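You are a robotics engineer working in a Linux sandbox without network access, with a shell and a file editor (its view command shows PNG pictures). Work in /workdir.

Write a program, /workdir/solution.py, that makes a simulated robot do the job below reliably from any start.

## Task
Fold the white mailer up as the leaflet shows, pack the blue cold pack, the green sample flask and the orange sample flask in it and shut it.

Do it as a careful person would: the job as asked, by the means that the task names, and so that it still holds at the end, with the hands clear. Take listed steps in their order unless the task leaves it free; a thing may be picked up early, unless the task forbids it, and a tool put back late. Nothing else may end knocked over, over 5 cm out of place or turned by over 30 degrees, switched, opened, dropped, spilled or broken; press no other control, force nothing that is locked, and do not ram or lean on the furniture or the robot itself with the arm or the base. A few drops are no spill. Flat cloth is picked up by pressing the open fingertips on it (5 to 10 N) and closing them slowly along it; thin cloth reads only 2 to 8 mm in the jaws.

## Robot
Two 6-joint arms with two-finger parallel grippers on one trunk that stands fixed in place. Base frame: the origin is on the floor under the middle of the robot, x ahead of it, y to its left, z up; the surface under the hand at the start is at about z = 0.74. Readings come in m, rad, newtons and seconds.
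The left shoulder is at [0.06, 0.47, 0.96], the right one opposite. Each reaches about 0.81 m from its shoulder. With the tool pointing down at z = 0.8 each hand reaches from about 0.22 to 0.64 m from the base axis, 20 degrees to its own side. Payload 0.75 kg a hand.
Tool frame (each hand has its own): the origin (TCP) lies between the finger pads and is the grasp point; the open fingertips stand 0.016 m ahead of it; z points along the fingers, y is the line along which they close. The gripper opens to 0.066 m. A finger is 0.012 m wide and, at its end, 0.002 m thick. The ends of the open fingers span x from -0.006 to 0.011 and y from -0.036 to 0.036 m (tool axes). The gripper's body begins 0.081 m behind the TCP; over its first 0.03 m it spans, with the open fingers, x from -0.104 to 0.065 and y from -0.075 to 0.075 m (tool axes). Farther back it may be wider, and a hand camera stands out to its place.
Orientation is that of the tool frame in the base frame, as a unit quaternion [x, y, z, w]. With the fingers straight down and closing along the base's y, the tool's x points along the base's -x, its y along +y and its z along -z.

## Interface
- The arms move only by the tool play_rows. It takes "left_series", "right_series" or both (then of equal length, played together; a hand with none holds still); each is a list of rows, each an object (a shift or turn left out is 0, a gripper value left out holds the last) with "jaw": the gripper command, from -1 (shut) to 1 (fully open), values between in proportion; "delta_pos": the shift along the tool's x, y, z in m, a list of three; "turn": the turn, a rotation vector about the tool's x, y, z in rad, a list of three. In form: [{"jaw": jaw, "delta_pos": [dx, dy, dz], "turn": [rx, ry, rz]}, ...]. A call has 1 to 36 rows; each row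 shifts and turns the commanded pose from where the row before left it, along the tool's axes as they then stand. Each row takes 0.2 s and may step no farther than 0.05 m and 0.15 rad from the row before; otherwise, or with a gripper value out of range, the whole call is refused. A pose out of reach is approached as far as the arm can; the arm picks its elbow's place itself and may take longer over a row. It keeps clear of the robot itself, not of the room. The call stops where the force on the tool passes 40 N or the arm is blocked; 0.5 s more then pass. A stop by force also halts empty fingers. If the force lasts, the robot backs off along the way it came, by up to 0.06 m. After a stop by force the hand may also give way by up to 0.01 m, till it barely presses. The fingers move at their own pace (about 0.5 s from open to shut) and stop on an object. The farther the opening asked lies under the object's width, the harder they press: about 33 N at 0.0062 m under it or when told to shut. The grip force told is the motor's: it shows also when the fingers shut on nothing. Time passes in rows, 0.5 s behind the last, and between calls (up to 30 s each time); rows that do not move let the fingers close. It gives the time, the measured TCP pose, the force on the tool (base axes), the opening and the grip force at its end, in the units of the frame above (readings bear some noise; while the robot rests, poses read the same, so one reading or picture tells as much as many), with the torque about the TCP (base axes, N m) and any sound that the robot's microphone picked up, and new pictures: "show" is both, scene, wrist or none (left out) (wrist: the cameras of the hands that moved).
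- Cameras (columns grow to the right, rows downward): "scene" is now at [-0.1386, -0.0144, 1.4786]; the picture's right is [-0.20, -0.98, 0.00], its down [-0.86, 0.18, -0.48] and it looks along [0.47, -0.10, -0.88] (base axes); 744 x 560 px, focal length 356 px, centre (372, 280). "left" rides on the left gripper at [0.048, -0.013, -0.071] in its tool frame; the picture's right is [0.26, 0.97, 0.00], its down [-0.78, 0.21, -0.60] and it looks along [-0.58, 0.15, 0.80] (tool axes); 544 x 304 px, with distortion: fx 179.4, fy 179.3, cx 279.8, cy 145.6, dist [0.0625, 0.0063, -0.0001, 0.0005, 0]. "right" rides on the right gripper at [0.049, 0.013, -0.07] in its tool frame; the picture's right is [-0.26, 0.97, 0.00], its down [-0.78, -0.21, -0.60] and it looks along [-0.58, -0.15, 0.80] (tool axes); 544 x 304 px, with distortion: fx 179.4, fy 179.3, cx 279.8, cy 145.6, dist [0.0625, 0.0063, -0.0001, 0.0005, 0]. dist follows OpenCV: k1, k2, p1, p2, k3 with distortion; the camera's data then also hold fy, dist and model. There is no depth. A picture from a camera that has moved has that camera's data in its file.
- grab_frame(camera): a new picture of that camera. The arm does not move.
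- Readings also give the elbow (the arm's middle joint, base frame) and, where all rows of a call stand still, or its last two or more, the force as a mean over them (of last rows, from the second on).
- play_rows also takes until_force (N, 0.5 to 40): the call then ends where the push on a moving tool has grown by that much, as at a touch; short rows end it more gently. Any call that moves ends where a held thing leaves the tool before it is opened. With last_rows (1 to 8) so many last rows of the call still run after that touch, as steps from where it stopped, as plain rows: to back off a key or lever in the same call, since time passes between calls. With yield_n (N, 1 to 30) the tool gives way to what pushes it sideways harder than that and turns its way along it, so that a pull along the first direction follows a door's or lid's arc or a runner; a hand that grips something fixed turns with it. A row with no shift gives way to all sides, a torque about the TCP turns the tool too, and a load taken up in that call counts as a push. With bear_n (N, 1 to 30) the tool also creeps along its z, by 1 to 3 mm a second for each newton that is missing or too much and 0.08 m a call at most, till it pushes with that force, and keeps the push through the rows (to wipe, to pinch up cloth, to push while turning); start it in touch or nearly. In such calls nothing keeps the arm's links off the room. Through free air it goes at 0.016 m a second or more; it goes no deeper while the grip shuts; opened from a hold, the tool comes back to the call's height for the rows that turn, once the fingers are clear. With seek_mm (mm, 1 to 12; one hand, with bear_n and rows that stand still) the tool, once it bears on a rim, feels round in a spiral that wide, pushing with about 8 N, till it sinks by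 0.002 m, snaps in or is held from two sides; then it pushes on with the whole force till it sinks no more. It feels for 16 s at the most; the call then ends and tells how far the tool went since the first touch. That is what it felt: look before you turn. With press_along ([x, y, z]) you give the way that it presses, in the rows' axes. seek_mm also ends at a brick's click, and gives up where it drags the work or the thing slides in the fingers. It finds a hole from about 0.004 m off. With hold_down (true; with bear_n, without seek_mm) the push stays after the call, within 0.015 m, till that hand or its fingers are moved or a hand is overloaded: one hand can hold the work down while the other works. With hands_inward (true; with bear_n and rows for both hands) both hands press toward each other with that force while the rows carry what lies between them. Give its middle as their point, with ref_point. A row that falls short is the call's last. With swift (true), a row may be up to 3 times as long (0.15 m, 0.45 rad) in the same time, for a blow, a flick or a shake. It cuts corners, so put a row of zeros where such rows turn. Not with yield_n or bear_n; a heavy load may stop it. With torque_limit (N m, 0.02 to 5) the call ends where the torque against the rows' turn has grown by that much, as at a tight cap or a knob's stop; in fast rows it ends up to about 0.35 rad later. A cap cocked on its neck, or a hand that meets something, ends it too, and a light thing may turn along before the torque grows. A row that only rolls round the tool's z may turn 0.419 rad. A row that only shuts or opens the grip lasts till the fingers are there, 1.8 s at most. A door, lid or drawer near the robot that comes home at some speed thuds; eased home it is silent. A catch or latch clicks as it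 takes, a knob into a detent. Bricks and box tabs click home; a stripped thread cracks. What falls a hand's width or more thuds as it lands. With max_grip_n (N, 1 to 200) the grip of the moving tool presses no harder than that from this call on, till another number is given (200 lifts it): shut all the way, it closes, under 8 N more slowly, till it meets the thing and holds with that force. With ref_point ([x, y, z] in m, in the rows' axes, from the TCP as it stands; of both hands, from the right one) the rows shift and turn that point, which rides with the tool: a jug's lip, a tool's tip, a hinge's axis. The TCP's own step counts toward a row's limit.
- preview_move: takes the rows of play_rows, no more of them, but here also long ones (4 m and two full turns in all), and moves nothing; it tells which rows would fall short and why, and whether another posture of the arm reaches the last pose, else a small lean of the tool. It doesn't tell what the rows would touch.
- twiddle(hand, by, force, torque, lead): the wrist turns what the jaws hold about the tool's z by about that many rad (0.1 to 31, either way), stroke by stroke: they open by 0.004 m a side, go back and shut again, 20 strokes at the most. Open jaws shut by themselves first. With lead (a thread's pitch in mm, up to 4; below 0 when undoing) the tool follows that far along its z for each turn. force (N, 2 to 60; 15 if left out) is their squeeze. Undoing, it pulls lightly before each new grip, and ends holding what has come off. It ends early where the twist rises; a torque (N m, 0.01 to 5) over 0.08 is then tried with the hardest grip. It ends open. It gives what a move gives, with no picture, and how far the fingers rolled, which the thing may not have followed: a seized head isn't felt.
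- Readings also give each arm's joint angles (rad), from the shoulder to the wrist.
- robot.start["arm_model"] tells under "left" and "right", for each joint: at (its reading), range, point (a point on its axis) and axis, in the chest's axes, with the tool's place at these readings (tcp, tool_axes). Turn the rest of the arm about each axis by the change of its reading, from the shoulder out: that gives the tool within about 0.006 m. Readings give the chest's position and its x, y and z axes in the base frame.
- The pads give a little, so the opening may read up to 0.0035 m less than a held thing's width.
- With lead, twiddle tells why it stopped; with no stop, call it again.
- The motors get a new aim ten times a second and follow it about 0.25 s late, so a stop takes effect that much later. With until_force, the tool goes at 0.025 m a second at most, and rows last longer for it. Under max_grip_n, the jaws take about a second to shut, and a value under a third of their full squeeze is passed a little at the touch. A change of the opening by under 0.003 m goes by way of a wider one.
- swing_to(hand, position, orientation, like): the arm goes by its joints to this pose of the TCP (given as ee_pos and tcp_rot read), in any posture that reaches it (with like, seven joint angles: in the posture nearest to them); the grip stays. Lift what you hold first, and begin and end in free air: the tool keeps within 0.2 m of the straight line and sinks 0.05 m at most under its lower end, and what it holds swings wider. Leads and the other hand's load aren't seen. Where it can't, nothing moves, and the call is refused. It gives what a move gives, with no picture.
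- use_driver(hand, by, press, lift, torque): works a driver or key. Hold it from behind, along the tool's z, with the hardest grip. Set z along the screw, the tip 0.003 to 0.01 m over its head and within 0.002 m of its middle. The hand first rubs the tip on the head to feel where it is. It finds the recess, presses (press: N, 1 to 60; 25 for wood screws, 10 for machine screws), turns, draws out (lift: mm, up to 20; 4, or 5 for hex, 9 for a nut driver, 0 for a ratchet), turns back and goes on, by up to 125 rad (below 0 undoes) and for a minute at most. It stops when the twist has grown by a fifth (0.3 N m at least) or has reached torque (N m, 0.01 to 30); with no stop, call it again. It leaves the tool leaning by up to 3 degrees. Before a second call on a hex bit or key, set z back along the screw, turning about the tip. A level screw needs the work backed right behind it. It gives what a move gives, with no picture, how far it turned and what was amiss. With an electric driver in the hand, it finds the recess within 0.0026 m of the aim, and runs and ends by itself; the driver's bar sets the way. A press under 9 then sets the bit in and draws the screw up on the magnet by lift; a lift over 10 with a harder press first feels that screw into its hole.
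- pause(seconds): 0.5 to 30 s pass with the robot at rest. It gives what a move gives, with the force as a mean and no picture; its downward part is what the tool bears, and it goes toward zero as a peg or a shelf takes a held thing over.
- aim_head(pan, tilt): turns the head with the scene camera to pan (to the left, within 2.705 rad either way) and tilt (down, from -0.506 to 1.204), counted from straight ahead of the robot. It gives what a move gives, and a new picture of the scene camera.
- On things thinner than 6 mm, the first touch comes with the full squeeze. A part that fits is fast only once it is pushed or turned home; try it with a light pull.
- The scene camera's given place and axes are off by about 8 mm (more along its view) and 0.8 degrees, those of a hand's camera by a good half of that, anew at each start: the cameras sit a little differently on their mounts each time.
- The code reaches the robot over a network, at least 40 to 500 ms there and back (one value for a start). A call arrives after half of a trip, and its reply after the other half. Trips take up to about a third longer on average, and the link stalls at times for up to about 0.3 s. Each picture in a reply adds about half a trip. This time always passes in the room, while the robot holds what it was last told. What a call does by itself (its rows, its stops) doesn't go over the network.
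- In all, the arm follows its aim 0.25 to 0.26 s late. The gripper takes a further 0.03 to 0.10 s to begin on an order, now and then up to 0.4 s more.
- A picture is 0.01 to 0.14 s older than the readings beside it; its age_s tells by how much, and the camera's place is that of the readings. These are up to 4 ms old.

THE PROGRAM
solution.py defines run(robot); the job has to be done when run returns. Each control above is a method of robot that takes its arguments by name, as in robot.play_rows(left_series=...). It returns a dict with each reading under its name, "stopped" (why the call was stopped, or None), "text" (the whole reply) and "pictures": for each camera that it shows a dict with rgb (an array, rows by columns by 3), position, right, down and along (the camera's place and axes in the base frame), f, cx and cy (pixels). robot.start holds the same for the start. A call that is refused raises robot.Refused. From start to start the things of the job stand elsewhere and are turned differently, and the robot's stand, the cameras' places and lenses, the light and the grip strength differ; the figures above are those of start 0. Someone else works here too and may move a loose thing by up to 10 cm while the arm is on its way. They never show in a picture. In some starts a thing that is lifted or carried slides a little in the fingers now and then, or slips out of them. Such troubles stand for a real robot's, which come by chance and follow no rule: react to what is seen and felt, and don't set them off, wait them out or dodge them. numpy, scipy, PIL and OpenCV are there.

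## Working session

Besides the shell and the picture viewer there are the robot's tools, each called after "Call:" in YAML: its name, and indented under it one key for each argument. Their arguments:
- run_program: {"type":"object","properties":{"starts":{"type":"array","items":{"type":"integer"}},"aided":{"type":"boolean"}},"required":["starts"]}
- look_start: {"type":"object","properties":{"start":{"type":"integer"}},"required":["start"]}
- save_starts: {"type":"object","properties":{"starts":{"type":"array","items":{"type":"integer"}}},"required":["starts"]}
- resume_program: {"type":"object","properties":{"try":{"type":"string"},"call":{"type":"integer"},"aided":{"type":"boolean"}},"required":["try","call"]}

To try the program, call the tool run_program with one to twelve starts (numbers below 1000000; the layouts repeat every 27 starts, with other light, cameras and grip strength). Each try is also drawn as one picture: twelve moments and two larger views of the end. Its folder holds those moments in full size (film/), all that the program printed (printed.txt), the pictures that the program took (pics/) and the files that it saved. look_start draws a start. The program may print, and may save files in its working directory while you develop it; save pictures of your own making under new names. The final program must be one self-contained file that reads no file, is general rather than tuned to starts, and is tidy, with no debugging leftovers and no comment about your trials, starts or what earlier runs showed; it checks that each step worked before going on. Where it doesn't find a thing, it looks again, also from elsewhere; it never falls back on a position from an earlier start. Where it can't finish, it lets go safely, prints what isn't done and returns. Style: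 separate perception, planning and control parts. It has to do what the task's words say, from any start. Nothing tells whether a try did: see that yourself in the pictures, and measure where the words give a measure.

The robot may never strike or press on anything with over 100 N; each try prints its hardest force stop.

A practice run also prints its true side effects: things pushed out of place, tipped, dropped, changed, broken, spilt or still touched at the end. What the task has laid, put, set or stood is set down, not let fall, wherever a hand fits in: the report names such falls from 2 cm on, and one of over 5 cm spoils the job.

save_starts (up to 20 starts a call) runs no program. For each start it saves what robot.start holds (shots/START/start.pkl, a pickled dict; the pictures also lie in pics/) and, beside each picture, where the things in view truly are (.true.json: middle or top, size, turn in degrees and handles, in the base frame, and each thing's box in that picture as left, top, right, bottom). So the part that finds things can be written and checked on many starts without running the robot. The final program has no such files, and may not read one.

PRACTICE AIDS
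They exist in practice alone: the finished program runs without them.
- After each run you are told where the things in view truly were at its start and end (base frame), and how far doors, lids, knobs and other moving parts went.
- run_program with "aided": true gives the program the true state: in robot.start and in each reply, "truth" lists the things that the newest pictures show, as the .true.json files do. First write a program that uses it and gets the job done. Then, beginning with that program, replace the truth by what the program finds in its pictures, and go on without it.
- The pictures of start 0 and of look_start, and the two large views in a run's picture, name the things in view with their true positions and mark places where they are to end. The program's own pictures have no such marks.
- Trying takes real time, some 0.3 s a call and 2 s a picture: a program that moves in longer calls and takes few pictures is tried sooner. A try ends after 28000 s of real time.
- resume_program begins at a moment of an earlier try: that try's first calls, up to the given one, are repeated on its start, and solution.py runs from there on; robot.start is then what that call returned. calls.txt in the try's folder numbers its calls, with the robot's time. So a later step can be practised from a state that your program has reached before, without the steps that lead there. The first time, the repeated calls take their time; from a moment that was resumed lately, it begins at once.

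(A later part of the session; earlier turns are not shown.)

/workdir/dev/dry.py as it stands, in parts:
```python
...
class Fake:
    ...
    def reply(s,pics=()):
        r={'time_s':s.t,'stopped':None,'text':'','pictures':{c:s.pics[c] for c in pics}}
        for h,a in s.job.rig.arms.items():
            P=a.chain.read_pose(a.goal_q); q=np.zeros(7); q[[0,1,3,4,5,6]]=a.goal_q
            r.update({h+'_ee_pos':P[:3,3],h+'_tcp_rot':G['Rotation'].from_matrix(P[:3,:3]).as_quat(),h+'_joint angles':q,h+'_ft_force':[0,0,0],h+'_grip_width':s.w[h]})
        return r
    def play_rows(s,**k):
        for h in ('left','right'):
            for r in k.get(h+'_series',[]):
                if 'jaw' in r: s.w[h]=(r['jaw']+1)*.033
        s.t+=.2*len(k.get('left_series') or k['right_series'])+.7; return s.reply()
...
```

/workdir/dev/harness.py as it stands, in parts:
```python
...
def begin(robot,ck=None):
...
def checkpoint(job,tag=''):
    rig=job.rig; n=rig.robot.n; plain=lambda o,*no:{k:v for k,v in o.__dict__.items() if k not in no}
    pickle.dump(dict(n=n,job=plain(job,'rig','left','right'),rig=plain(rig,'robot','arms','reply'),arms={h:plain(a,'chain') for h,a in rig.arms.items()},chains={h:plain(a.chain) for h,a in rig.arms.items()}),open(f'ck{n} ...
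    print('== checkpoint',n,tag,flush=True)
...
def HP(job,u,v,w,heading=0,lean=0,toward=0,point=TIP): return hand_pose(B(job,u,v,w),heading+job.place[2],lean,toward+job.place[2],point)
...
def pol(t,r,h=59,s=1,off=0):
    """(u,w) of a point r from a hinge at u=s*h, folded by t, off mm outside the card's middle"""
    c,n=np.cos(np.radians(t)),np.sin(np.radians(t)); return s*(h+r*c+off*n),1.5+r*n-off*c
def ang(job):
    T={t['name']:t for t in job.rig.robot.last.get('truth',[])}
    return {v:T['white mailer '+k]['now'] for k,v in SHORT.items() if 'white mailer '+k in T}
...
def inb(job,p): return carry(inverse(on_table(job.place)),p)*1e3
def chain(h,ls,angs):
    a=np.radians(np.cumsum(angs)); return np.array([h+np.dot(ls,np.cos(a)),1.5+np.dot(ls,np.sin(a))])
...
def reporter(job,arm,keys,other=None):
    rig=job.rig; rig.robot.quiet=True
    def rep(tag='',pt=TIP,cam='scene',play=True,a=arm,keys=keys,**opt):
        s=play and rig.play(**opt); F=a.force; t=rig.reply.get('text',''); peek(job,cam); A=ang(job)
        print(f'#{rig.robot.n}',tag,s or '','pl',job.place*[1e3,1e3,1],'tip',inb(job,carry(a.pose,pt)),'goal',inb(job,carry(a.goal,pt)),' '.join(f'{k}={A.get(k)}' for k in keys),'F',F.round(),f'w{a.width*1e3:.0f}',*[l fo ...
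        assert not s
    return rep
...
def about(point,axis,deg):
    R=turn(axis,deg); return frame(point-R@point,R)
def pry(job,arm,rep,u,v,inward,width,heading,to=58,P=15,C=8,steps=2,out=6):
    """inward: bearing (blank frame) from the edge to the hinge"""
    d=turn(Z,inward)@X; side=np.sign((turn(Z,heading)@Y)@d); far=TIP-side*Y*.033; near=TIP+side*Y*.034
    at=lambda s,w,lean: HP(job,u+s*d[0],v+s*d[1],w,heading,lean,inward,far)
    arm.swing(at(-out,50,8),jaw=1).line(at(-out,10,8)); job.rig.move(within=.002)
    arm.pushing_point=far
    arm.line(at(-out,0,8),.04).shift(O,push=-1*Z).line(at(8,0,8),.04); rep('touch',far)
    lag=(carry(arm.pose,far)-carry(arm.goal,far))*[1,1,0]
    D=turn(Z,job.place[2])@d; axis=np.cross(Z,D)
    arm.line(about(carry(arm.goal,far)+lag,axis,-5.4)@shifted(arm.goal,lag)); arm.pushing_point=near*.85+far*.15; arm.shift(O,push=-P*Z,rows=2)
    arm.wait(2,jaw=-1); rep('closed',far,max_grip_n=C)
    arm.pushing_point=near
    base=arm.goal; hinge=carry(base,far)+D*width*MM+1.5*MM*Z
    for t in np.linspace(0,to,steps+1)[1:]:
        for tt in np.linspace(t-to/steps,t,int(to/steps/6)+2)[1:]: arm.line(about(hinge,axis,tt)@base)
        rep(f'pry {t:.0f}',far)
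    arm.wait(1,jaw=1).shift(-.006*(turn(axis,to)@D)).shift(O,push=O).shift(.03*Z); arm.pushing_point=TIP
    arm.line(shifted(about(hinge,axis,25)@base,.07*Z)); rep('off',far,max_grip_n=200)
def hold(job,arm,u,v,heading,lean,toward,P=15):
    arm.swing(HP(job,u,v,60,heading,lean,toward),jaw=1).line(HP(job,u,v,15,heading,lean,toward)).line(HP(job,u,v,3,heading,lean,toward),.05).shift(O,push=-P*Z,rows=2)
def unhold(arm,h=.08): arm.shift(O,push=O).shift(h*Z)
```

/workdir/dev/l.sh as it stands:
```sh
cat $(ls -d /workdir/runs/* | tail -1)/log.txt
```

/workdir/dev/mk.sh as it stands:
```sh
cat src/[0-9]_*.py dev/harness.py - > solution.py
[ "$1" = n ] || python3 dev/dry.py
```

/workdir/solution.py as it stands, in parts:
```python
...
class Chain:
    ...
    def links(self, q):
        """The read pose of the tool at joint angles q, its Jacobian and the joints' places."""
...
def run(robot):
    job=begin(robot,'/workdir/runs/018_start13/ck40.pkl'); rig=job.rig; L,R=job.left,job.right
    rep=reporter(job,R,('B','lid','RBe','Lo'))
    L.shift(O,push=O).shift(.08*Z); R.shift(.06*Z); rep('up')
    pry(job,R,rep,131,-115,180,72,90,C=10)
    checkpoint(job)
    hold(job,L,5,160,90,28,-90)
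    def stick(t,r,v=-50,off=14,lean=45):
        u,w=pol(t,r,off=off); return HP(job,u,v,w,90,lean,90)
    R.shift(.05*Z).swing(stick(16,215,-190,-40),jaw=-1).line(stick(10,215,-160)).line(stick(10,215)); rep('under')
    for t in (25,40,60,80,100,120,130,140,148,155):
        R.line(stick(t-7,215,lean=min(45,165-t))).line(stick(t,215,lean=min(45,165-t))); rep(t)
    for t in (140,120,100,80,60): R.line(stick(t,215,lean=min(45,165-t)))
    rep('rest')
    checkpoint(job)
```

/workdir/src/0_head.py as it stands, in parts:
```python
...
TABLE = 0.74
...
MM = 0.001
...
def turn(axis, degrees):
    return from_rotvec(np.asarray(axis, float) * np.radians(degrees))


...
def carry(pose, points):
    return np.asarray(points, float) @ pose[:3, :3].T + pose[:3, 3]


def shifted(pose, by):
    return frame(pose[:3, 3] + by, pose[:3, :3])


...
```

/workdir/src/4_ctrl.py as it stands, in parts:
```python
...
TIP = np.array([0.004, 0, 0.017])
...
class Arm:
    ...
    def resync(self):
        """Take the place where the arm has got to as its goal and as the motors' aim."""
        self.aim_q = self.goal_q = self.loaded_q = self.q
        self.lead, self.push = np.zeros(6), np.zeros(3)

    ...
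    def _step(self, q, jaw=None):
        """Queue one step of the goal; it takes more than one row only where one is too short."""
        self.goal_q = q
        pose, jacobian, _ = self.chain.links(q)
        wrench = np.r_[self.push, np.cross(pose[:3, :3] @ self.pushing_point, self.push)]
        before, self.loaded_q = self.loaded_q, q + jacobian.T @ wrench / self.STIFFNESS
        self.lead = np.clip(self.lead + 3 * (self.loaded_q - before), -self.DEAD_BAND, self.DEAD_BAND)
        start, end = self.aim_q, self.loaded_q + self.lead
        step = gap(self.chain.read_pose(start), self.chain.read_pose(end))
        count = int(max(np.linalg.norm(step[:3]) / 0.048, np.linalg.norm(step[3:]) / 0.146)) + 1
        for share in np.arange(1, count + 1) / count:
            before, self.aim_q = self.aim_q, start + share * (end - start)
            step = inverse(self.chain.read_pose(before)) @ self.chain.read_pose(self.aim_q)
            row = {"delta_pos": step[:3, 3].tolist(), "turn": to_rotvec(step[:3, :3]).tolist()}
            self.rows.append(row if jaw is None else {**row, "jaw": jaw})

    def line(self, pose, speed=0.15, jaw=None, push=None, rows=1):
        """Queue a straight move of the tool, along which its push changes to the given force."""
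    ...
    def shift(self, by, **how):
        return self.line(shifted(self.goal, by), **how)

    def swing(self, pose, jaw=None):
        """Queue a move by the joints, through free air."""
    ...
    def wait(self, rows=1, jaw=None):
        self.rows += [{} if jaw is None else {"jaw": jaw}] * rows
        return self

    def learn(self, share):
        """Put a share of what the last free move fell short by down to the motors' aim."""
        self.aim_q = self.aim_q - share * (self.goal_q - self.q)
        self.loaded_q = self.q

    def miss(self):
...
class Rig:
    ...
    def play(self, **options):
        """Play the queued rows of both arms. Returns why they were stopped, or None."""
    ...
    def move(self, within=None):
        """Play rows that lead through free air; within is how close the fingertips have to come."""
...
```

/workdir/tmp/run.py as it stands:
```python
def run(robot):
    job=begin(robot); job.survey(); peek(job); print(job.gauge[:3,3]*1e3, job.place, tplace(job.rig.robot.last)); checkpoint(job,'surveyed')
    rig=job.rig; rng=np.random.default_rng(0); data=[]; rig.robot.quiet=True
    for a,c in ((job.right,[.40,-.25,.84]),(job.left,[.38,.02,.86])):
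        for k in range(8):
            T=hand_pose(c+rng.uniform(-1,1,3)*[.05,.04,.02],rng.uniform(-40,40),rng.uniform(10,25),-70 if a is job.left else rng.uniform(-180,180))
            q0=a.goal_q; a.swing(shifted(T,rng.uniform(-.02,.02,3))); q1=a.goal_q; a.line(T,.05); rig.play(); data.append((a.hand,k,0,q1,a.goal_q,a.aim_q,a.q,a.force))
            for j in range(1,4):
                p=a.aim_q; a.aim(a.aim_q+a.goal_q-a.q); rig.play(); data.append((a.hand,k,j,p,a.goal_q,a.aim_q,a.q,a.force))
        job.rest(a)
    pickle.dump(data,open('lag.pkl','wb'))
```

```bash
cd /workdir; sh dev/l.sh
```

```text
#42 up  pl [ 260.6 -238.2   -5.6] tip [325.3  30.9  58.5] goal [327.7  30.9  66. ] B=-0.0 lid=0.0 RBe=None Lo=-0.0 F [ 2. -0. -6.] w0
#47 touch  pl [ 257.2 -236.7   -6.4] tip [ 131.6 -114.8    0.7] goal [ 128.1 -114.4    0. ] B=-0.0 lid=None RBe=0.0 Lo=-0.0 F [ 7.  2. -5.] w66
#49 closed  pl [ 241.8 -229.5  -10.2] tip [ 162.4 -112.6   -4.6] goal [ 155.2 -110.3    0. ] B=-0.2 lid=0.2 RBe=-0.0 Lo=-0.0 F [2. 0. 5.] w0
#51 pry 29  pl [ 240.8 -229.5  -10.2] tip [ 143.9 -113.7   30. ] goal [ 147.9 -110.6   35.1] B=-0.2 lid=0.1 RBe=-0.0 Lo=-0.0 F [ 6.  2. -4.] w0
#53 pry 58  pl [ 240.8 -229.5  -10.2] tip [ 118.6 -117.6   50.1] goal [ 123.7 -112.2   61.8] B=-0.2 lid=None RBe=-0.0 Lo=-0.0 F [6. 1. 6.] w0
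#55 off  pl [ 240.8 -229.5  -10.2] tip [ 150.8 -111.4  100.6] goal [ 150.1 -110.5  100.6] B=-0.2 lid=0.1 RBe=-0.0 Lo=-0.0 F [-6. -2.  1.] w66
== checkpoint 55 
#57 under  pl [ 239.7 -228.   -11. ] tip [274.8 -45.7  24.5] goal [275.3 -47.3  25. ] B=-0.1 lid=0.1 RBe=-0.0 Lo=-0.1 F [-7. -0.  3.] w0
#59 25  pl [ 239.6 -228.   -11.1] tip [261.  -48.5  77.4] goal [259.9 -49.7  79.7] B=-0.1 lid=0.1 RBe=-0.0 Lo=-0.1 F [ 7.  0. -5.] w0
#61 40  pl [ 239.6 -228.   -11.1] tip [233.8 -50.9 127.3] goal [232.7 -50.  129. ] B=-0.1 lid=0.1 RBe=None Lo=-0.1 F [ 7. -1. -4.] w0
#63 60  pl [ 239.6 -228.   -11.1] tip [180.  -51.5 180.2] goal [178.6 -50.  180.7] B=-0.1 lid=0.1 RBe=-0.0 Lo=-0.1 F [ 8. -1. -3.] w0
#65 80  pl [ 239.6 -228.   -11.1] tip [112.4 -51.2 211.7] goal [110.1 -50.  210.8] B=-0.1 lid=0.1 RBe=-0.0 Lo=-0.1 F [ 6. -0. -1.] w0
#67 100  pl [ 239.6 -228.   -11.1] tip [ 36.4 -51.  215.6] goal [ 35.4 -50.  215.7] B=-0.1 lid=0.1 RBe=-0.0 Lo=-0.1 F [ 5. -1. -0.] w0
#69 120  pl [ 239.6 -228.   -11.1] tip [-35.2 -50.2 194.2] goal [-36.4 -50.  194.7] B=-0.1 lid=None RBe=None Lo=-0.1 F [6. 0. 1.] w0
#71 130  pl [ 239.6 -227.8  -11.1] tip [-66.9 -50.3 174.3] goal [-68.4 -50.2 175.2] B=-0.1 lid=None RBe=None Lo=-0.1 F [6. 2. 1.] w0
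#73 140  pl [ 239.6 -227.8  -11.1] tip [-94.  -52.  146.7] goal [-96.7 -50.  150.4] B=-0.1 lid=None RBe=None Lo=-0.1 F [2. 0. 3.] w0
#75 148  pl [ 239.6 -227.8  -11.1] tip [-111.7  -51.6  123.2] goal [-115.9  -50.   127.3] B=-0.1 lid=None RBe=None Lo=-0.1 F [2. 1. 5.] w0
#77 155  pl [ 239.6 -227.8  -11.1] tip [-124.8  -52.6  101.9] goal [-129.9  -50.   105. ] B=-0.1 lid=None RBe=None Lo=-0.1 F [3. 0. 3.] w0
#79 rest  pl [ 239.6 -227.7  -11.1] tip [176.7 -49.9 178.9] goal [178.7 -50.  180.7] B=-0.1 lid=0.1 RBe=-0.0 Lo=-0.1 F [-7.  1.  0.] w0
== checkpoint 79 
```

```bash
cd /workdir; cat >> dev/harness.py <<'E'
def press(job,arm,P,tol=3,n=4):
    for _ in range(n):
        if abs(arm.force[2]-P)<tol and not arm.rows: break
        if not arm.rows: arm.shift(O,push=arm.push-Z*np.clip(P-arm.force[2],-12,12))
        assert not job.rig.play()
def tips(job,arm,tag=''):
    y=Y*max(arm.width,0)/2
    print(' ',tag,'tips',inb(job,carry(arm.pose,TIP+y)),inb(job,carry(arm.pose,TIP-y)),'goal w',inb(job,carry(arm.goal,[TIP+y,TIP-y]))[:,2],'F',arm.force.round(),'T',(np.array(job.rig.reply[arm.hand+'_wrist_torque'])*100).round(),'push',arm.push.round(),f'w{arm.width*1e3:.1f}',flush=True)
E
sh dev/mk.sh <<'E'
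def run(robot):
    job=begin(robot,'/workdir/runs/018_start13/ck40.pkl'); rig=job.rig; L,R=job.left,job.right
    rep=reporter(job,R,('B','lid','RBe','Lo'))
    L.shift(O,push=O).shift(.08*Z); R.shift(.06*Z); rep('up')
    arm=R
    for (u,v,inward,heading) in ((131,-115,180,90),(202,-146.5,90,0),(0,-248.5,90,0)):
        d=turn(Z,inward)@X; side=np.sign((turn(Z,heading)@Y)@d); far=TIP-side*Y*.033; near=TIP+side*Y*.033
        at=lambda s,w,lean,pt=far: HP(job,u+s*d[0],v+s*d[1],w,heading,lean,inward,pt)
        arm.swing(at(-5,50,8),jaw=1).line(at(-5,10,8)); rig.move(within=.002); tips(job,arm,'hover')
        arm.pushing_point=far; arm.line(at(-5,0,8),.04).shift(O,push=-5*Z); rig.play(); tips(job,arm,'far')
        for P in (12,24): press(job,arm,P); tips(job,arm,'far')
        arm.shift(O,push=O).line(at(61,8,0,near)); arm.pushing_point=near; arm.line(at(61,3,-2,near),.04).shift(O,push=-5*Z); rig.play(); tips(job,arm,'near')
        for P in (12,24): press(job,arm,P); tips(job,arm,'near')
        for l in (0,1,2,3,4,5): arm.line(at(61,3,l,near)); rig.play(); tips(job,arm,l)
        unhold(arm,.05); rep('up')
E
```

```text
  File "solution.py", line 768, in run
    arm.swing(at(-5,50,8),jaw=1).line(at(-5,10,8)); rig.move(within=.002); tips(job,arm,'hover')
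                                                                           ~~~~^^^^^^^^^^^^^^^^^
  File "solution.py", line 759, in tips
    print(' ',tag,'tips',inb(job,carry(arm.pose,TIP+y)),inb(job,carry(arm.pose,TIP-y)),'goal w',inb(job,carry(arm.goal,[TIP+y,TIP-y]))[:,2],'F',arm.force.round(),'T',(np.array(job.rig.reply[arm.hand+'_wrist_torque'])*100).round(),'push',arm.push.round(),f'w{arm.width*1e3:.1f}',flush=True)
                                                                                                                                                                                ~~~~~~~~~~~~~^^^^^^^^^^^^^^^^^^^^^^^^^^
KeyError: 'right_wrist_torque'
```

Call:
resume_program:
  try: "018_start13"
  call: 40
  aided: true

```text
start 13: the program ran to its end; ended at 130 s after 49 calls; force stops 0; side effects: none; picture: runs/034_start13/film.png
truly, at the start (base frame, m): white mailer middle [0.295, -0.243, 0.741], turned -92.0 degrees; blue cold pack middle [0.355, 0.093, 0.748], turned 11.0 degrees; white mailer inside top [0.299, -0.243, 0.743], turned -92.0 degrees; green sample flask middle [0.508, -0.024, 0.749], turned -65.0 degrees; orange sample flask middle [0.545, -0.453, 0.749], turned -124.0 degrees; white mailer right back ear middle [0.386, -0.362, 0.741], turned to 0.0 degrees (shut 90.0, open 0.0); white mailer right lid wing middle [0.482, -0.359, 0.741], turned to 0.0 degrees (shut 90.0, open 0.0); white mailer left inner wall middle [0.303, -0.031, 0.741], turned to 0.0 degrees (shut 90.0, open 0.0); white mailer left wall top middle [0.301, -0.071, 0.741], turned to 0.0 degrees (shut 90.0, open 0.0); white mailer left outer wall middle [0.3, -0.112, 0.741], turned to -0.0 degrees (shut 90.0, open 0.0); white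 mailer right wall top middle [0.289, -0.414, 0.741], turned to 0.0 degrees (shut 90.0, open 0.0); white mailer right outer wall middle [0.291, -0.374, 0.741], turned to -0.0 degrees (shut 90.0, open 0.0); white mailer right inner wall middle [0.288, -0.455, 0.741], turned to 0.0 degrees (shut 90.0, open 0.0); white mailer back wall middle [0.392, -0.246, 0.741], turned to -0.0 degrees (shut 90.0, open 0.0); white mailer lid middle [0.487, -0.249, 0.741], turned to -0.0 degrees (shut 90.0, open 0.0); white mailer left front ear middle [0.204, -0.123, 0.741], turned to -0.0 degrees (shut 90.0, open 0.0)
truly, at the end (base frame, m): white mailer middle [0.255, -0.24, 0.742], turned -96.0 degrees; blue cold pack middle [0.355, 0.093, 0.748], turned 11.0 degrees; white mailer inside top [0.259, -0.241, 0.743], turned -96.0 degrees; green sample flask middle [0.508, -0.024, 0.749], turned -65.0 degrees; orange sample flask middle [0.545, -0.453, 0.749], turned -124.0 degrees; white mailer right inner wall middle [0.235, -0.452, 0.742], turned to 0.4 degrees (shut 90.0, open 0.0); white mailer right wall top middle [0.239, -0.411, 0.742], turned to -0.4 degrees (shut 90.0, open 0.0); white mailer left wall top middle [0.272, -0.069, 0.742], turned to 0.5 degrees (shut 90.0, open 0.0); white mailer left outer wall middle [0.268, -0.11, 0.742], turned to -0.0 degrees (shut 90.0, open 0.0); white mailer right outer wall middle [0.243, -0.371, 0.742], turned to 0.0 degrees (shut 90.0, open 0.0); white mailer left inner wall middle [0.276, -0.029, 0.742], turned to 0.0 degrees (shut 90.0, open 0.0); white mailer left back ear middle [0.362, -0.134, 0.742], turned to 0.0 degrees (shut 90.0, open 0.0); white mailer left front ear middle [0.172, -0.115, 0.742], turned to 0.0 degrees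 (shut 90.0, open 0.0); white mailer right back ear middle [0.339, -0.366, 0.742], turned to 0.1 degrees (shut 90.0, open 0.0); white mailer right front ear middle [0.149, -0.347, 0.742], turned to 0.0 degrees (shut 90.0, open 0.0); white mailer back wall middle [0.352, -0.25, 0.742], turned to -0.0 degrees (shut 90.0, open 0.0)
truly, parts that move: white mailer right back ear turns from 90 (shut) to 0 (open) degrees: 0 at the start, -0.1 to 0.1 on the way, 0.1 at the end; white mailer right lid wing turns from 90 (shut) to 0 (open) degrees: 0 at the start, 0 to 0.1 on the way, 0 at the end; white mailer left inner wall turns from 90 (shut) to 0 (open) degrees: 0 at the start, 0 to 0 on the way, 0 at the end; white mailer left wall top turns from 90 (shut) to 0 (open) degrees: 0 at the start, 0 to 0.5 on the way, 0.5 at the end; white mailer left outer wall turns from 90 (shut) to 0 (open) degrees: -0 at the start, -0.1 to -0 on the way, -0 at the end; white mailer right wall top turns from 90 (shut) to 0 (open) degrees: 0 at the start, -0.4 to 0 on the way, -0.4 at the end; white mailer right outer wall turns from 90 (shut) to 0 (open) degrees: -0 at the start, -0 to -0 on the way, 0 at the end; white mailer right inner wall turns from 90 (shut) to 0 (open) degrees: 0 at the start, 0 to 0.5 on the way, 0.4 at the end
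```

```bash
cd /workdir; sh dev/l.sh
```

```text
#42 up  pl [ 260.6 -238.2   -5.6] tip [325.5  30.2  58.7] goal [327.7  30.9  66. ] B=-0.0 lid=0.0 RBe=None Lo=-0.0 F [ 2. -1. -6.] w0
  hover tips [  70.8 -115.4   17.9] [ 135.7 -115.5    8.7] goal w [19.2 10. ] F [1. 2. 4.] T [3. 5. 6.] push [0. 0. 0.] w65.5
  far tips [  71.6 -116.     8.3] [ 135.9 -116.5   -0.5] goal w [9.1 0.1] F [ 3. -1. 10.] T [-11. -28.  -5.] push [ 0.  0. -5.] w64.9
  far tips [  71.6 -116.     8.3] [ 135.9 -116.5   -0.5] goal w [9.1 0.1] F [ 3. -1. 10.] T [-11. -28.  -5.] push [ 0.  0. -5.] w64.9
  far tips [  71.7 -116.2    8.3] [ 136.  -116.7   -0.5] goal w [9.1 0.1] F [-1. -2. 22.] T [-15. -63.  -6.] push [  0.   0. -17.] w64.9
  near tips [  70.5 -115.5    1.9] [ 136.1 -115.8    4.3] goal w [3.  5.3] F [ 1. -1. 10.] T [ 8. 35. 11.] push [ 0.  0. -5.] w65.6
  near tips [  70.5 -115.5    1.9] [ 136.1 -115.8    4.3] goal w [3.  5.3] F [ 1. -1. 10.] T [ 8. 35. 11.] push [ 0.  0. -5.] w65.6
  near tips [  70.6 -115.6    1.9] [ 136.1 -115.7    4.6] goal w [3.  5.3] F [-1. -2. 23.] T [10. 62. -6.] push [  0.   0. -17.] w65.5
  0 tips [  70.3 -115.3    1.9] [ 136.3 -115.4    2.4] goal w [3. 3.] F [-6. -1. 20.] T [ 2. 54. -6.] push [  0.   0. -17.] w66.0
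  1 tips [  70.6 -115.6    1.8] [ 136.6 -115.7    1. ] goal w [3.  1.8] F [-7. -2. 23.] T [ 3. 56. -5.] push [  0.   0. -17.] w66.0
  2 tips [  70.7 -115.6    1.9] [ 136.6 -115.6    0.3] goal w [3.  0.7] F [-8. -0. 22.] T [ 5. 58. -6.] push [  0.   0. -17.] w66.0
  3 tips [  71.6 -115.2    1.9] [ 136.5 -115.2   -0.8] goal w [ 3.  -0.4] F [-10.  -2.  22.] T [ -5. -68. -18.] push [  0.   0. -17.] w65.0
  4 tips [  72.3 -115.2    2.7] [ 136.4 -115.1   -0.8] goal w [ 2.9 -1.5] F [-12.  -2.  23.] T [-16. -85. -25.] push [  0.   0. -17.] w64.2
  5 tips [  72.8 -115.3    3.5] [ 136.9 -115.3   -1. ] goal w [ 2.9 -2.7] F [-15.  -3.  30.] T [ -16. -104.  -22.] push [  0.   0. -17.] w64.2
#56 up  pl [ 261.7 -238.4   -5.5] tip [ 100.8 -114.8   49.7] goal [ 101.5 -115.1   50.1] B=0.0 lid=-0.0 RBe=0.0 Lo=-0.0 F [-2.  0. -4.] w65
  hover tips [200.4 -86.8  18.5] [ 200.  -151.5    9.4] goal w [19.1 10. ] F [1. 1. 3.] T [ -2.  10. -12.] push [0. 0. 0.] w65.4
  far tips [200.5 -87.1   8.8] [ 200.4 -151.9   -0.4] goal w [9.1 0. ] F [-4.  1. 11.] T [-31.  -9. -13.] push [ 0.  0. -5.] w65.5
  far tips [200.5 -87.1   8.8] [ 200.4 -151.9   -0.4] goal w [9.1 0. ] F [-4.  1. 11.] T [-31.  -9. -13.] push [ 0.  0. -5.] w65.5
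  far tips [200.7 -87.6   8.6] [ 200.6 -152.    -0.5] goal w [9.1 0.1] F [ 2.  0. 25.] T [-80.  31.  -9.] push [  0.   0. -17.] w65.0
  near tips [200.3 -86.3   2.1] [ 200.3 -151.7    4.5] goal w [3.  5.3] F [-5. -1. 11.] T [ 45. -14.   8.] push [ 0.  0. -5.] w65.5
  near tips [200.3 -86.3   2.1] [ 200.3 -151.7    4.5] goal w [3.  5.3] F [-5. -1. 11.] T [ 45. -14.   8.] push [ 0.  0. -5.] w65.5
  near tips [200.5 -86.4   2. ] [ 201.2 -151.9    5. ] goal w [3.  5.3] F [ 1.  2. 25.] T [88. 16. -5.] push [  0.   0. -17.] w65.5
  0 tips [200.5 -86.2   1.9] [ 202.1 -151.8    3. ] goal w [3. 3.] F [ 3.  4. 19.] T [61.  4. -9.] push [  0.   0. -17.] w65.6
  1 tips [200.5 -86.2   1.9] [ 202.3 -151.9    2.3] goal w [3.  1.8] F [ 4.  4. 16.] T [52.  8. -7.] push [  0.   0. -17.] w65.8
  2 tips [200.6 -86.2   2.1] [ 202.6 -152.     1.3] goal w [3.  0.7] F [ 4.  3. 15.] T [ 52.   6. -12.] push [  0.   0. -17.] w65.9
  3 tips [200.5 -86.2   2.1] [ 202.9 -151.9    0.1] goal w [ 3.  -0.4] F [ 5.  4. 14.] T [ 54.   8. -13.] push [  0.   0. -17.] w65.8
  4 tips [200.4 -86.6   2.3] [ 203.  -151.9   -0.4] goal w [ 3.  -1.6] F [ 4.  4. 13.] T [-17.   4. -21.] push [  0.   0. -17.] w65.4
  5 tips [200.2 -87.1   3.1] [ 203.2 -152.2   -0.4] goal w [ 3.  -2.7] F [ 6.  4. 15.] T [-58.  22. -12.] push [  0.   0. -17.] w65.3
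#69 up  pl [ 261.4 -239.    -5.5] tip [ 200.7 -118.3   46.8] goal [ 202.2 -117.8   50.1] B=-0.0 lid=0.0 RBe=0.1 Lo=-0.0 F [-0.  1. -5.] w65
  hover tips [   0.6 -186.9   18.4] [   0.4 -251.5    9.2] goal w [19.1 10.1] F [2. 2. 3.] T [ 3.  4. -7.] push [0. 0. 0.] w65.3
  far tips [  -0.8 -187.4    8.9] [  -0.8 -251.9   -0.7] goal w [9.1 0.1] F [-1.  1.  9.] T [-41.   2. -13.] push [ 0.  0. -5.] w65.2
  far tips [  -0.7 -187.9    8.5] [  -0.9 -252.1   -0.8] goal w [9.1 0.1] F [-1. -0.  9.] T [-16.  12.   3.] push [ 0.  0. -8.] w64.9
  far tips [  -0.7 -187.7    8.5] [  -0.7 -252.2   -0.8] goal w [9.1 0.1] F [-2.  1. 24.] T [-89.   7.  -6.] push [  0.   0. -24.] w65.2
  near tips [   1.7 -187.1    2.6] [   1.7 -252.5    4.8] goal w [3.  5.3] F [-1. -2.  2.] T [3. 7. 3.] push [ 0.  0. -5.] w65.4
  near tips [   1.1 -187.1    1.8] [   1.4 -252.8    4.1] goal w [3.  5.3] F [ 1. -1.  9.] T [ 40. -26.  -5.] push [  0.   0. -18.] w65.7
  near tips [   1.1 -187.1    1.7] [   1.6 -252.8    4. ] goal w [3.  5.3] F [ 3. -0. 15.] T [62.  2. -9.] push [  0.   0. -57.] w65.7
  0 tips [   1.3 -187.1    1.7] [   2.5 -252.9    2.6] goal w [3. 3.] F [ 3.  3. 15.] T [ 49.   2. -10.] push [  0.   0. -57.] w65.8
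  1 tips [   1.4 -187.1    1.6] [   2.7 -252.9    1.8] goal w [3.  1.8] F [ 3.  3. 17.] T [ 63.   3. -12.] push [  0.   0. -57.] w65.9
  2 tips [   1.4 -187.1    1.6] [   2.8 -253.     1.7] goal w [3.  0.7] F [ 2.  4. 15.] T [62.  6. -9.] push [  0.   0. -57.] w65.9
  3 tips [   1.4 -187.1    1.6] [   2.6 -253.     1.7] goal w [ 3.  -0.5] F [ 3.  4. 16.] T [ 61.   6. -14.] push [  0.   0. -57.] w65.9
  4 tips [   1.4 -187.1    1.6] [   2.6 -252.9    1.7] goal w [ 3.  -1.6] F [ 3.  2. 16.] T [ 65.   5. -11.] push [  0.   0. -57.] w65.8
  5 tips [   1.4 -187.2    1.6] [   2.6 -253.     1.7] goal w [ 3.  -2.7] F [ 2.  4. 16.] T [58.  1. -9.] push [  0.   0. -57.] w65.8
#89 up  pl [ 260.9 -238.6   -5.7] tip [   6.9 -214.8   57.3] goal [   1.5 -220.7   50.1] B=-0.0 lid=None RBe=0.1 Lo=-0.0 F [-2. -3. -5.] w65
```

```bash
cd /workdir; python3 - <<'E'
s=open('dev/harness.py').read()
a=s.index('def pry('); b=s.index('def hold(')
s=s[:a]+'''def pry(job,arm,rep,u,v,inward,width,heading,to=58,P=20,C=10,steps=2,out=6):
    """inward: bearing (blank frame) from the edge to the hinge"""
    rig=job.rig; d=turn(Z,inward)@X; side=np.sign((turn(Z,heading)@Y)@d); far=TIP-side*Y*.033; near=TIP+side*Y*.033
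    at=lambda s,w,lean: HP(job,u+s*d[0],v+s*d[1],w,heading,lean,inward,far)
    arm.swing(at(-out,50,6),jaw=1).line(at(-out,8,6)); rig.move(within=.002)
    arm.pushing_point=far
    arm.line(at(-out,0,6),.04); press(job,arm,7,2); floor=carry(arm.pose,far)[2]; tips(job,arm,'down')
    arm.line(at(8,0,6),.04); rep('touch',far); tips(job,arm)
    lag=(carry(arm.pose,far)-carry(arm.goal,far))*[1,1,0]
    D=turn(Z,job.place[2])@d; axis=np.cross(Z,D)
    arm.line(about(carry(arm.goal,far)+lag,axis,-4.3)@shifted(arm.goal,lag*.7+(floor-TABLE+.0005)*Z)); arm.pushing_point=near; arm.shift(O,push=-P*Z*.8,rows=2)
    for _ in range(4):
        press(job,arm,P,4); over=carry(arm.pose,far)[2]-floor; tips(job,arm,f'over {over*1e3:.1f}')
        if .0001<over<.0012: break
        arm.line(about(carry(arm.goal,near),axis,np.degrees((.0006-over)/.066))@arm.goal)
    arm.wait(2,jaw=-1); rep('closed',far,max_grip_n=C); tips(job,arm)
    assert arm.width>.05
    base=arm.goal; hinge=carry(base,far)+D*width*MM+1*MM*Z
    for t in np.linspace(0,to,steps+1)[1:]:
        for tt in np.linspace(t-to/steps,t,int(to/steps/6)+2)[1:]: arm.line(about(hinge,axis,tt)@base)
        rep(f'pry {t:.0f}',far)
    arm.wait(1,jaw=1).shift(-.006*(turn(axis,to)@D)).shift(O,push=O).shift(.03*Z); arm.pushing_point=TIP
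    arm.line(shifted(about(hinge,axis,25)@base,.07*Z)); rep('off',far,max_grip_n=200)
'''+s[b:]
open('dev/harness.py','w').write(s)
s=open('dev/dry.py').read()
s=s.replace("h+'_ft_force':[0,0,0]","h+'_ft_force':-a.push,h+'_wrist_torque':[0,0,0]").replace("if 'jaw' in r: s.w[h]=(r['jaw']+1)*.033","if 'jaw' in r: s.w[h]=.06 if k.get('max_grip_n',200)<20 else (r['jaw']+1)*.033")
open('dev/dry.py','w').write(s)
E
sh dev/mk.sh <<'E'
def run(robot):
    job=begin(robot,'/workdir/runs/018_start13/ck40.pkl'); rig=job.rig; L,R=job.left,job.right
    rep=reporter(job,R,('B','lid','RBe','Lo'))
    L.shift(O,push=O).shift(.08*Z); R.shift(.06*Z); rep('up')
    pry(job,R,rep,131,-115,180,72,90,C=10)
    checkpoint(job)
    assert ang(job).get('B',20)>8
    hold(job,L,5,160,90,28,-90); press(job,L,18)
    def stick(t,r,v=-50,off=14):
        u,w=pol(t,r,off=off); return HP(job,u,v,w,90,min(45,165-t),90)
    R.shift(.05*Z).swing(stick(10,215,-190,-40),jaw=-1).line(stick(10,215,-160)).line(stick(10,215)); rep('under')
    for t in (25,40,60,80,100,120,130,140,148):
        R.line(stick(t-7,215)).line(stick(t,215)); rep(t)
    for t in (140,120,100,80,60): R.line(stick(t,215))
    rep('rest')
    checkpoint(job)
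E
```

```text
dry ok, sim s 43
```

Call:
resume_program:
  try: "018_start13"
  call: 40
  aided: true

```text
start 13: the program crashed; ended at 101 s after 21 calls; force stops 0; side effects: sample box right back ear is still touched; picture: runs/035_start13/film.png
truly, at the start (base frame, m): white mailer middle [0.295, -0.243, 0.741], turned -92.0 degrees; blue cold pack middle [0.355, 0.093, 0.748], turned 11.0 degrees; white mailer inside top [0.299, -0.243, 0.743], turned -92.0 degrees; green sample flask middle [0.508, -0.024, 0.749], turned -65.0 degrees; orange sample flask middle [0.545, -0.453, 0.749], turned -124.0 degrees; white mailer right back ear middle [0.386, -0.362, 0.741], turned to 0.0 degrees (shut 90.0, open 0.0); white mailer right lid wing middle [0.482, -0.359, 0.741], turned to 0.0 degrees (shut 90.0, open 0.0); white mailer left inner wall middle [0.303, -0.031, 0.741], turned to 0.0 degrees (shut 90.0, open 0.0); white mailer left wall top middle [0.301, -0.071, 0.741], turned to 0.0 degrees (shut 90.0, open 0.0); white mailer left outer wall middle [0.3, -0.112, 0.741], turned to -0.0 degrees (shut 90.0, open 0.0); white mailer right wall top middle [0.289, -0.414, 0.741], turned to 0.0 degrees (shut 90.0, open 0.0); white mailer right outer wall middle [0.291, -0.374, 0.741], turned to -0.0 degrees (shut 90.0, open 0.0); white mailer right inner wall middle [0.288, -0.455, 0.741], turned to 0.0 degrees (shut 90.0, open 0.0); white mailer back wall middle [0.392, -0.246, 0.741], turned to -0.0 degrees (shut 90.0, open 0.0); white mailer lid middle [0.487, -0.249, 0.741], turned to -0.0 degrees (shut 90.0, open 0.0); white mailer left front ear middle [0.204, -0.123, 0.741], turned to -0.0 degrees (shut 90.0, open 0.0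)
truly, at the end (base frame, m): white mailer middle [0.244, -0.234, 0.741], turned -98.0 degrees; blue cold pack middle [0.355, 0.093, 0.748], turned 11.0 degrees; white mailer inside top [0.248, -0.235, 0.743], turned -98.0 degrees; green sample flask middle [0.508, -0.024, 0.749], turned -65.0 degrees; orange sample flask middle [0.545, -0.453, 0.749], turned -124.0 degrees; white mailer right back ear middle [0.323, -0.363, 0.741], turned to -0.0 degrees (shut 90.0, open 0.0); white mailer right lid wing middle [0.419, -0.369, 0.742], turned to 0.0 degrees (shut 90.0, open 0.0); white mailer left wall top middle [0.268, -0.064, 0.742], turned to 0.5 degrees (shut 90.0, open 0.0); white mailer left outer wall middle [0.263, -0.104, 0.742], turned to -0.0 degrees (shut 90.0, open 0.0); white mailer back wall middle [0.34, -0.247, 0.741], turned to 0.0 degrees (shut 90.0, open 0.0); white mailer left inner wall middle [0.274, -0.024, 0.742], turned to 0.0 degrees (shut 90.0, open 0.0); white mailer right outer wall middle [0.226, -0.364, 0.741], turned to 0.0 degrees (shut 90.0, open 0.0); white mailer right wall top middle [0.221, -0.404, 0.742], turned to 0.0 degrees (shut 90.0, open 0.0); white mailer lid middle [0.434, -0.26, 0.742], turned to -0.0 degrees (shut 90.0, open 0.0); white mailer left back ear middle [0.355, -0.132, 0.742], turned to 0.0 degrees (shut 90.0, open 0.0); white mailer left front ear middle [0.166, -0.106, 0.742], turned to 0.0 degrees (shut 90.0, open 0.0)
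truly, parts that move: white mailer right back ear turns from 90 (shut) to 0 (open) degrees: 0 at the start, 0 to 0 on the way, -0 at the end; white mailer right lid wing turns from 90 (shut) to 0 (open) degrees: 0 at the start, 0 to 0 on the way, 0 at the end; white mailer left inner wall turns from 90 (shut) to 0 (open) degrees: 0 at the start, 0 to 0 on the way, 0 at the end; white mailer left wall top turns from 90 (shut) to 0 (open) degrees: 0 at the start, 0 to 0.5 on the way, 0.5 at the end; white mailer left outer wall turns from 90 (shut) to 0 (open) degrees: -0 at the start, -0.1 to -0 on the way, -0 at the end; white mailer right wall top turns from 90 (shut) to 0 (open) degrees: 0 at the start, 0 to 0 on the way, 0 at the end; white mailer right outer wall turns from 90 (shut) to 0 (open) degrees: -0 at the start, -0 to -0 on the way, 0 at the end; white mailer right inner wall turns from 90 (shut) to 0 (open) degrees: 0 at the start, 0 to 0 on the way, 0 at the end
Traceback (most recent call last):
  File "solution.py", line 769, in run
    pry(job,R,rep,131,-115,180,72,90,C=10)
    ~~~^^^^^^^^^^^^^^^^^^^^^^^^^^^^^^^^^^^
  File "solution.py", line 747, in pry
    assert arm.width>.05
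           ^^^^^^^^^^^^^
AssertionError
```

```bash
cd /workdir; sh dev/l.sh
```

```text
#42 up  pl [ 260.6 -238.2   -5.6] tip [326.6  30.7  60.2] goal [327.7  30.9  66. ] B=-0.0 lid=0.0 RBe=None Lo=-0.0 F [13.  4. -5.] w0
  down tips [  71.6 -114.9    6.2] [ 136.9 -115.3   -0.6] goal w [6.9 0. ] F [-1. -2.  6.] T [ -6. -21. -18.] push [ 0.  0. -3.] w65.7
#49 touch  pl [ 255.7 -235.4   -6.7] tip [ 131.2 -115.2   -0.4] goal [ 130.3 -114.9    0. ] B=-0.0 lid=None RBe=0.0 Lo=-0.0 F [ 6.  1. -5.] w66
   tips [  65.7 -116.1    6.7] [ 131.  -115.2   -0.3] goal w [6.9 0. ] F [ 6.  1. -5.] T [-5.  5. 17.] push [ 0.  0. -3.] w65.7
  over -0.2 tips [  67.  -116.1   10. ] [ 130.4 -114.3   -0.7] goal w [11.6  0.1] F [-8.  0. 20.] T [ -7. -48. -29.] push [  0.   0. -16.] w64.3
  over -0.3 tips [  68.7 -116.7    8.2] [ 131.3 -114.2   -0.7] goal w [11.5  1. ] F [-7.  0. 31.] T [-17. -49. -21.] push [  0.   0. -30.] w63.3
  over -0.4 tips [  68.2 -117.7    7.2] [ 131.3 -114.3   -0.8] goal w [11.6  1.8] F [-4.  1. 16.] T [ -7. -26.  11.] push [  0.   0. -30.] w63.7
  over -0.4 tips [  72.1 -116.3    5.2] [ 135.7 -113.    -0.9] goal w [11.6  2.7] F [-4.  2. 28.] T [ -9. -69. -16.] push [  0.   0. -36.] w64.0
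#61 closed  pl [ 250.  -232.4   -7.7] tip [ 146.5 -113.7   -1.7] goal [ 139.5 -115.     3.6] B=0.0 lid=-0.0 RBe=-0.0 Lo=-0.0 F [4. 2. 6.] w33
   tips [  97.1 -117.1    1.9] [ 130.3 -114.8   -0.5] goal w [9.7 5.6] F [4. 2. 6.] T [-6. 26.  3.] push [  0.   0. -36.] w33.3
```

```bash
cd /workdir; sed -i 's/axis,-4.3)@shifted/axis,4.3)@shifted/; s/arm.line(at(8,0,6),.04); rep/arm.line(at(5,0,6),.04); rep/' dev/harness.py solution.py; python3 dev/dry.py
```

```text
dry ok, sim s 43
```

Call:
resume_program:
  try: "018_start13"
  call: 40
  aided: true

```text
start 13: the program crashed; ended at 96 s after 16 calls; force stops 0; side effects: none; picture: runs/036_start13/film.png
truly, at the start (base frame, m): white mailer middle [0.295, -0.243, 0.741], turned -92.0 degrees; blue cold pack middle [0.355, 0.093, 0.748], turned 11.0 degrees; white mailer inside top [0.299, -0.243, 0.743], turned -92.0 degrees; green sample flask middle [0.508, -0.024, 0.749], turned -65.0 degrees; orange sample flask middle [0.545, -0.453, 0.749], turned -124.0 degrees; white mailer right back ear middle [0.386, -0.362, 0.741], turned to 0.0 degrees (shut 90.0, open 0.0); white mailer right lid wing middle [0.482, -0.359, 0.741], turned to 0.0 degrees (shut 90.0, open 0.0); white mailer left inner wall middle [0.303, -0.031, 0.741], turned to 0.0 degrees (shut 90.0, open 0.0); white mailer left wall top middle [0.301, -0.071, 0.741], turned to 0.0 degrees (shut 90.0, open 0.0); white mailer left outer wall middle [0.3, -0.112, 0.741], turned to -0.0 degrees (shut 90.0, open 0.0); white mailer right wall top middle [0.289, -0.414, 0.741], turned to 0.0 degrees (shut 90.0, open 0.0); white mailer right outer wall middle [0.291, -0.374, 0.741], turned to -0.0 degrees (shut 90.0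, open 0.0); white mailer right inner wall middle [0.288, -0.455, 0.741], turned to 0.0 degrees (shut 90.0, open 0.0); white mailer back wall middle [0.392, -0.246, 0.741], turned to -0.0 degrees (shut 90.0, open 0.0); white mailer lid middle [0.487, -0.249, 0.741], turned to -0.0 degrees (shut 90.0, open 0.0); white mailer left front ear middle [0.204, -0.123, 0.741], turned to -0.0 degrees (shut 90.0, open 0.0)
truly, at the end (base frame, m): white mailer middle [0.235, -0.231, 0.742], turned -99.0 degrees; blue cold pack middle [0.355, 0.093, 0.748], turned 11.0 degrees; white mailer inside top [0.239, -0.232, 0.743], turned -99.0 degrees; green sample flask middle [0.508, -0.024, 0.749], turned -65.0 degrees; orange sample flask middle [0.545, -0.453, 0.749], turned -124.0 degrees; white mailer right back ear middle [0.312, -0.361, 0.742], turned to -0.0 degrees (shut 90.0, open 0.0); white mailer right lid wing middle [0.407, -0.369, 0.742], turned to 0.1 degrees (shut 90.0, open 0.0); white mailer left outer wall middle [0.254, -0.102, 0.742], turned to -0.0 degrees (shut 90.0, open 0.0); white mailer left wall top middle [0.26, -0.061, 0.742], turned to 0.5 degrees (shut 90.0, open 0.0); white mailer back wall middle [0.33, -0.246, 0.742], turned to -0.1 degrees (shut 90.0, open 0.0); white mailer left inner wall middle [0.266, -0.022, 0.742], turned to 0.0 degrees (shut 90.0, open 0.0); white mailer right outer wall middle [0.215, -0.361, 0.742], turned to -0.0 degrees (shut 90.0, open 0.0); white mailer lid middle [0.424, -0.26, 0.742], turned to 0.0 degrees (shut 90.0, open 0.0); white mailer left back ear middle [0.346, -0.13, 0.742], turned to 0.0 degrees (shut 90.0, open 0.0); white mailer right wall top middle [0.209, -0.401, 0.742], turned to 0.0 degrees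 (shut 90.0, open 0.0); white mailer left front ear middle [0.158, -0.102, 0.742], turned to 0.0 degrees (shut 90.0, open 0.0)
truly, parts that move: white mailer right back ear turns from 90 (shut) to 0 (open) degrees: 0 at the start, -0.1 to 0 on the way, -0 at the end; white mailer right lid wing turns from 90 (shut) to 0 (open) degrees: 0 at the start, 0 to 0.1 on the way, 0.1 at the end; white mailer left inner wall turns from 90 (shut) to 0 (open) degrees: 0 at the start, 0 to 0 on the way, 0 at the end; white mailer left wall top turns from 90 (shut) to 0 (open) degrees: 0 at the start, 0 to 0.5 on the way, 0.5 at the end; white mailer left outer wall turns from 90 (shut) to 0 (open) degrees: -0 at the start, -0.1 to -0 on the way, -0 at the end; white mailer right wall top turns from 90 (shut) to 0 (open) degrees: 0 at the start, 0 to 0 on the way, 0 at the end; white mailer right outer wall turns from 90 (shut) to 0 (open) degrees: -0 at the start, -0 to -0 on the way, -0 at the end; white mailer right inner wall turns from 90 (shut) to 0 (open) degrees: 0 at the start, 0 to 0 on the way, 0 at the end
Traceback (most recent call last):
  File "solution.py", line 769, in run
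    pry(job,R,rep,131,-115,180,72,90,C=10)
    ~~~^^^^^^^^^^^^^^^^^^^^^^^^^^^^^^^^^^^
  File "solution.py", line 747, in pry
    assert arm.width>.05
           ^^^^^^^^^^^^^
AssertionError
```

```bash
cd /workdir; sh dev/l.sh
```

```text
#42 up  pl [ 260.6 -238.2   -5.6] tip [325.5  30.2  58.7] goal [327.7  30.9  66. ] B=-0.0 lid=0.0 RBe=None Lo=-0.0 F [ 2. -1. -6.] w0
  down tips [  71.8 -115.9    6.2] [ 136.5 -116.4   -0.6] goal w [6.9 0. ] F [-1. -1.  9.] T [ -3. -45.   5.] push [ 0.  0. -3.] w65.1
#50 touch  pl [ 258.4 -236.8   -6.1] tip [ 130.8 -115.6   -0.9] goal [ 129.4 -115.1    0. ] B=-0.0 lid=None RBe=0.0 Lo=-0.0 F [ 7.  0. -4.] w66
   tips [  65.2 -116.2    5.7] [ 130.7 -115.6   -0.9] goal w [6.9 0. ] F [ 7.  0. -4.] T [-2. 11. 14.] push [ 0.  0. -3.] w65.8
  over 1.0 tips [  65.1 -116.     1.8] [ 130.9 -114.8    0.4] goal w [ 1.8 -0.1] F [-4. -2.  5.] T [ 5.  5. 13.] push [  0.   0. -12.] w65.8
#56 closed  pl [ 240.5 -229.4   -8.6] tip [ 157.7 -112.6    1.9] goal [ 154.  -114.3   -0.1] B=-0.1 lid=0.0 RBe=-0.0 Lo=-0.0 F [-3. -0.  2.] w0
   tips [ 124.7 -114.5    2.2] [ 124.7 -114.5    2.2] goal w [0.8 0.8] F [-3. -0.  2.] T [ 6. -5.  6.] push [  0.   0. -12.] w0.0
```

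```bash
cd /workdir; python3 - <<'E'
s=open('src/4_ctrl.py').read()
s=s.replace("""        self.goal_q = q
        pose, jacobian, _ = self.chain.links(q)""","""        self.lead = np.clip(self.lead + 3 * (q - self.goal_q), -self.DEAD_BAND, self.DEAD_BAND)
        self.goal_q = q
        pose, jacobian, _ = self.chain.links(q)""")
s=s.replace("""        before, self.loaded_q = self.loaded_q, q + jacobian.T @ wrench / self.STIFFNESS
        self.lead = np.clip(self.lead + 3 * (self.loaded_q - before), -self.DEAD_BAND, self.DEAD_BAND)
        start, end = self.aim_q, self.loaded_q + self.lead
""","""        start, end = self.aim_q, q + self.lead + jacobian.T @ wrench / self.STIFFNESS
""")
s=s.replace("self.aim_q = self.goal_q = self.loaded_q = self.q","self.aim_q = self.goal_q = self.q")
s=s.replace("""        self.aim_q = self.aim_q - share * (self.goal_q - self.q)
        self.loaded_q = self.q
""","""        self.aim_q = self.aim_q - share * (self.goal_q - self.q)
        self.lead = np.clip(self.lead + 3 * (self.goal_q - self.q), -self.DEAD_BAND, self.DEAD_BAND)
""")
open('src/4_ctrl.py','w').write(s)
s=open('dev/harness.py').read()
s=s.replace("push=arm.push-Z*np.clip(P-arm.force[2],-12,12))\n        assert not job.rig.play()","push=arm.push-Z*np.clip(.85*(P-arm.force[2]),-12,12))\n        assert not job.rig.play()\n        print('    press',arm.push[2].round(),arm.force.round())")
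open('dev/harness.py','w').write(s)
E
sed -n '/^def run/,$p' solution.py > tmp/run.py; sh dev/mk.sh < tmp/run.py
```

```text
dry ok, sim s 43
```

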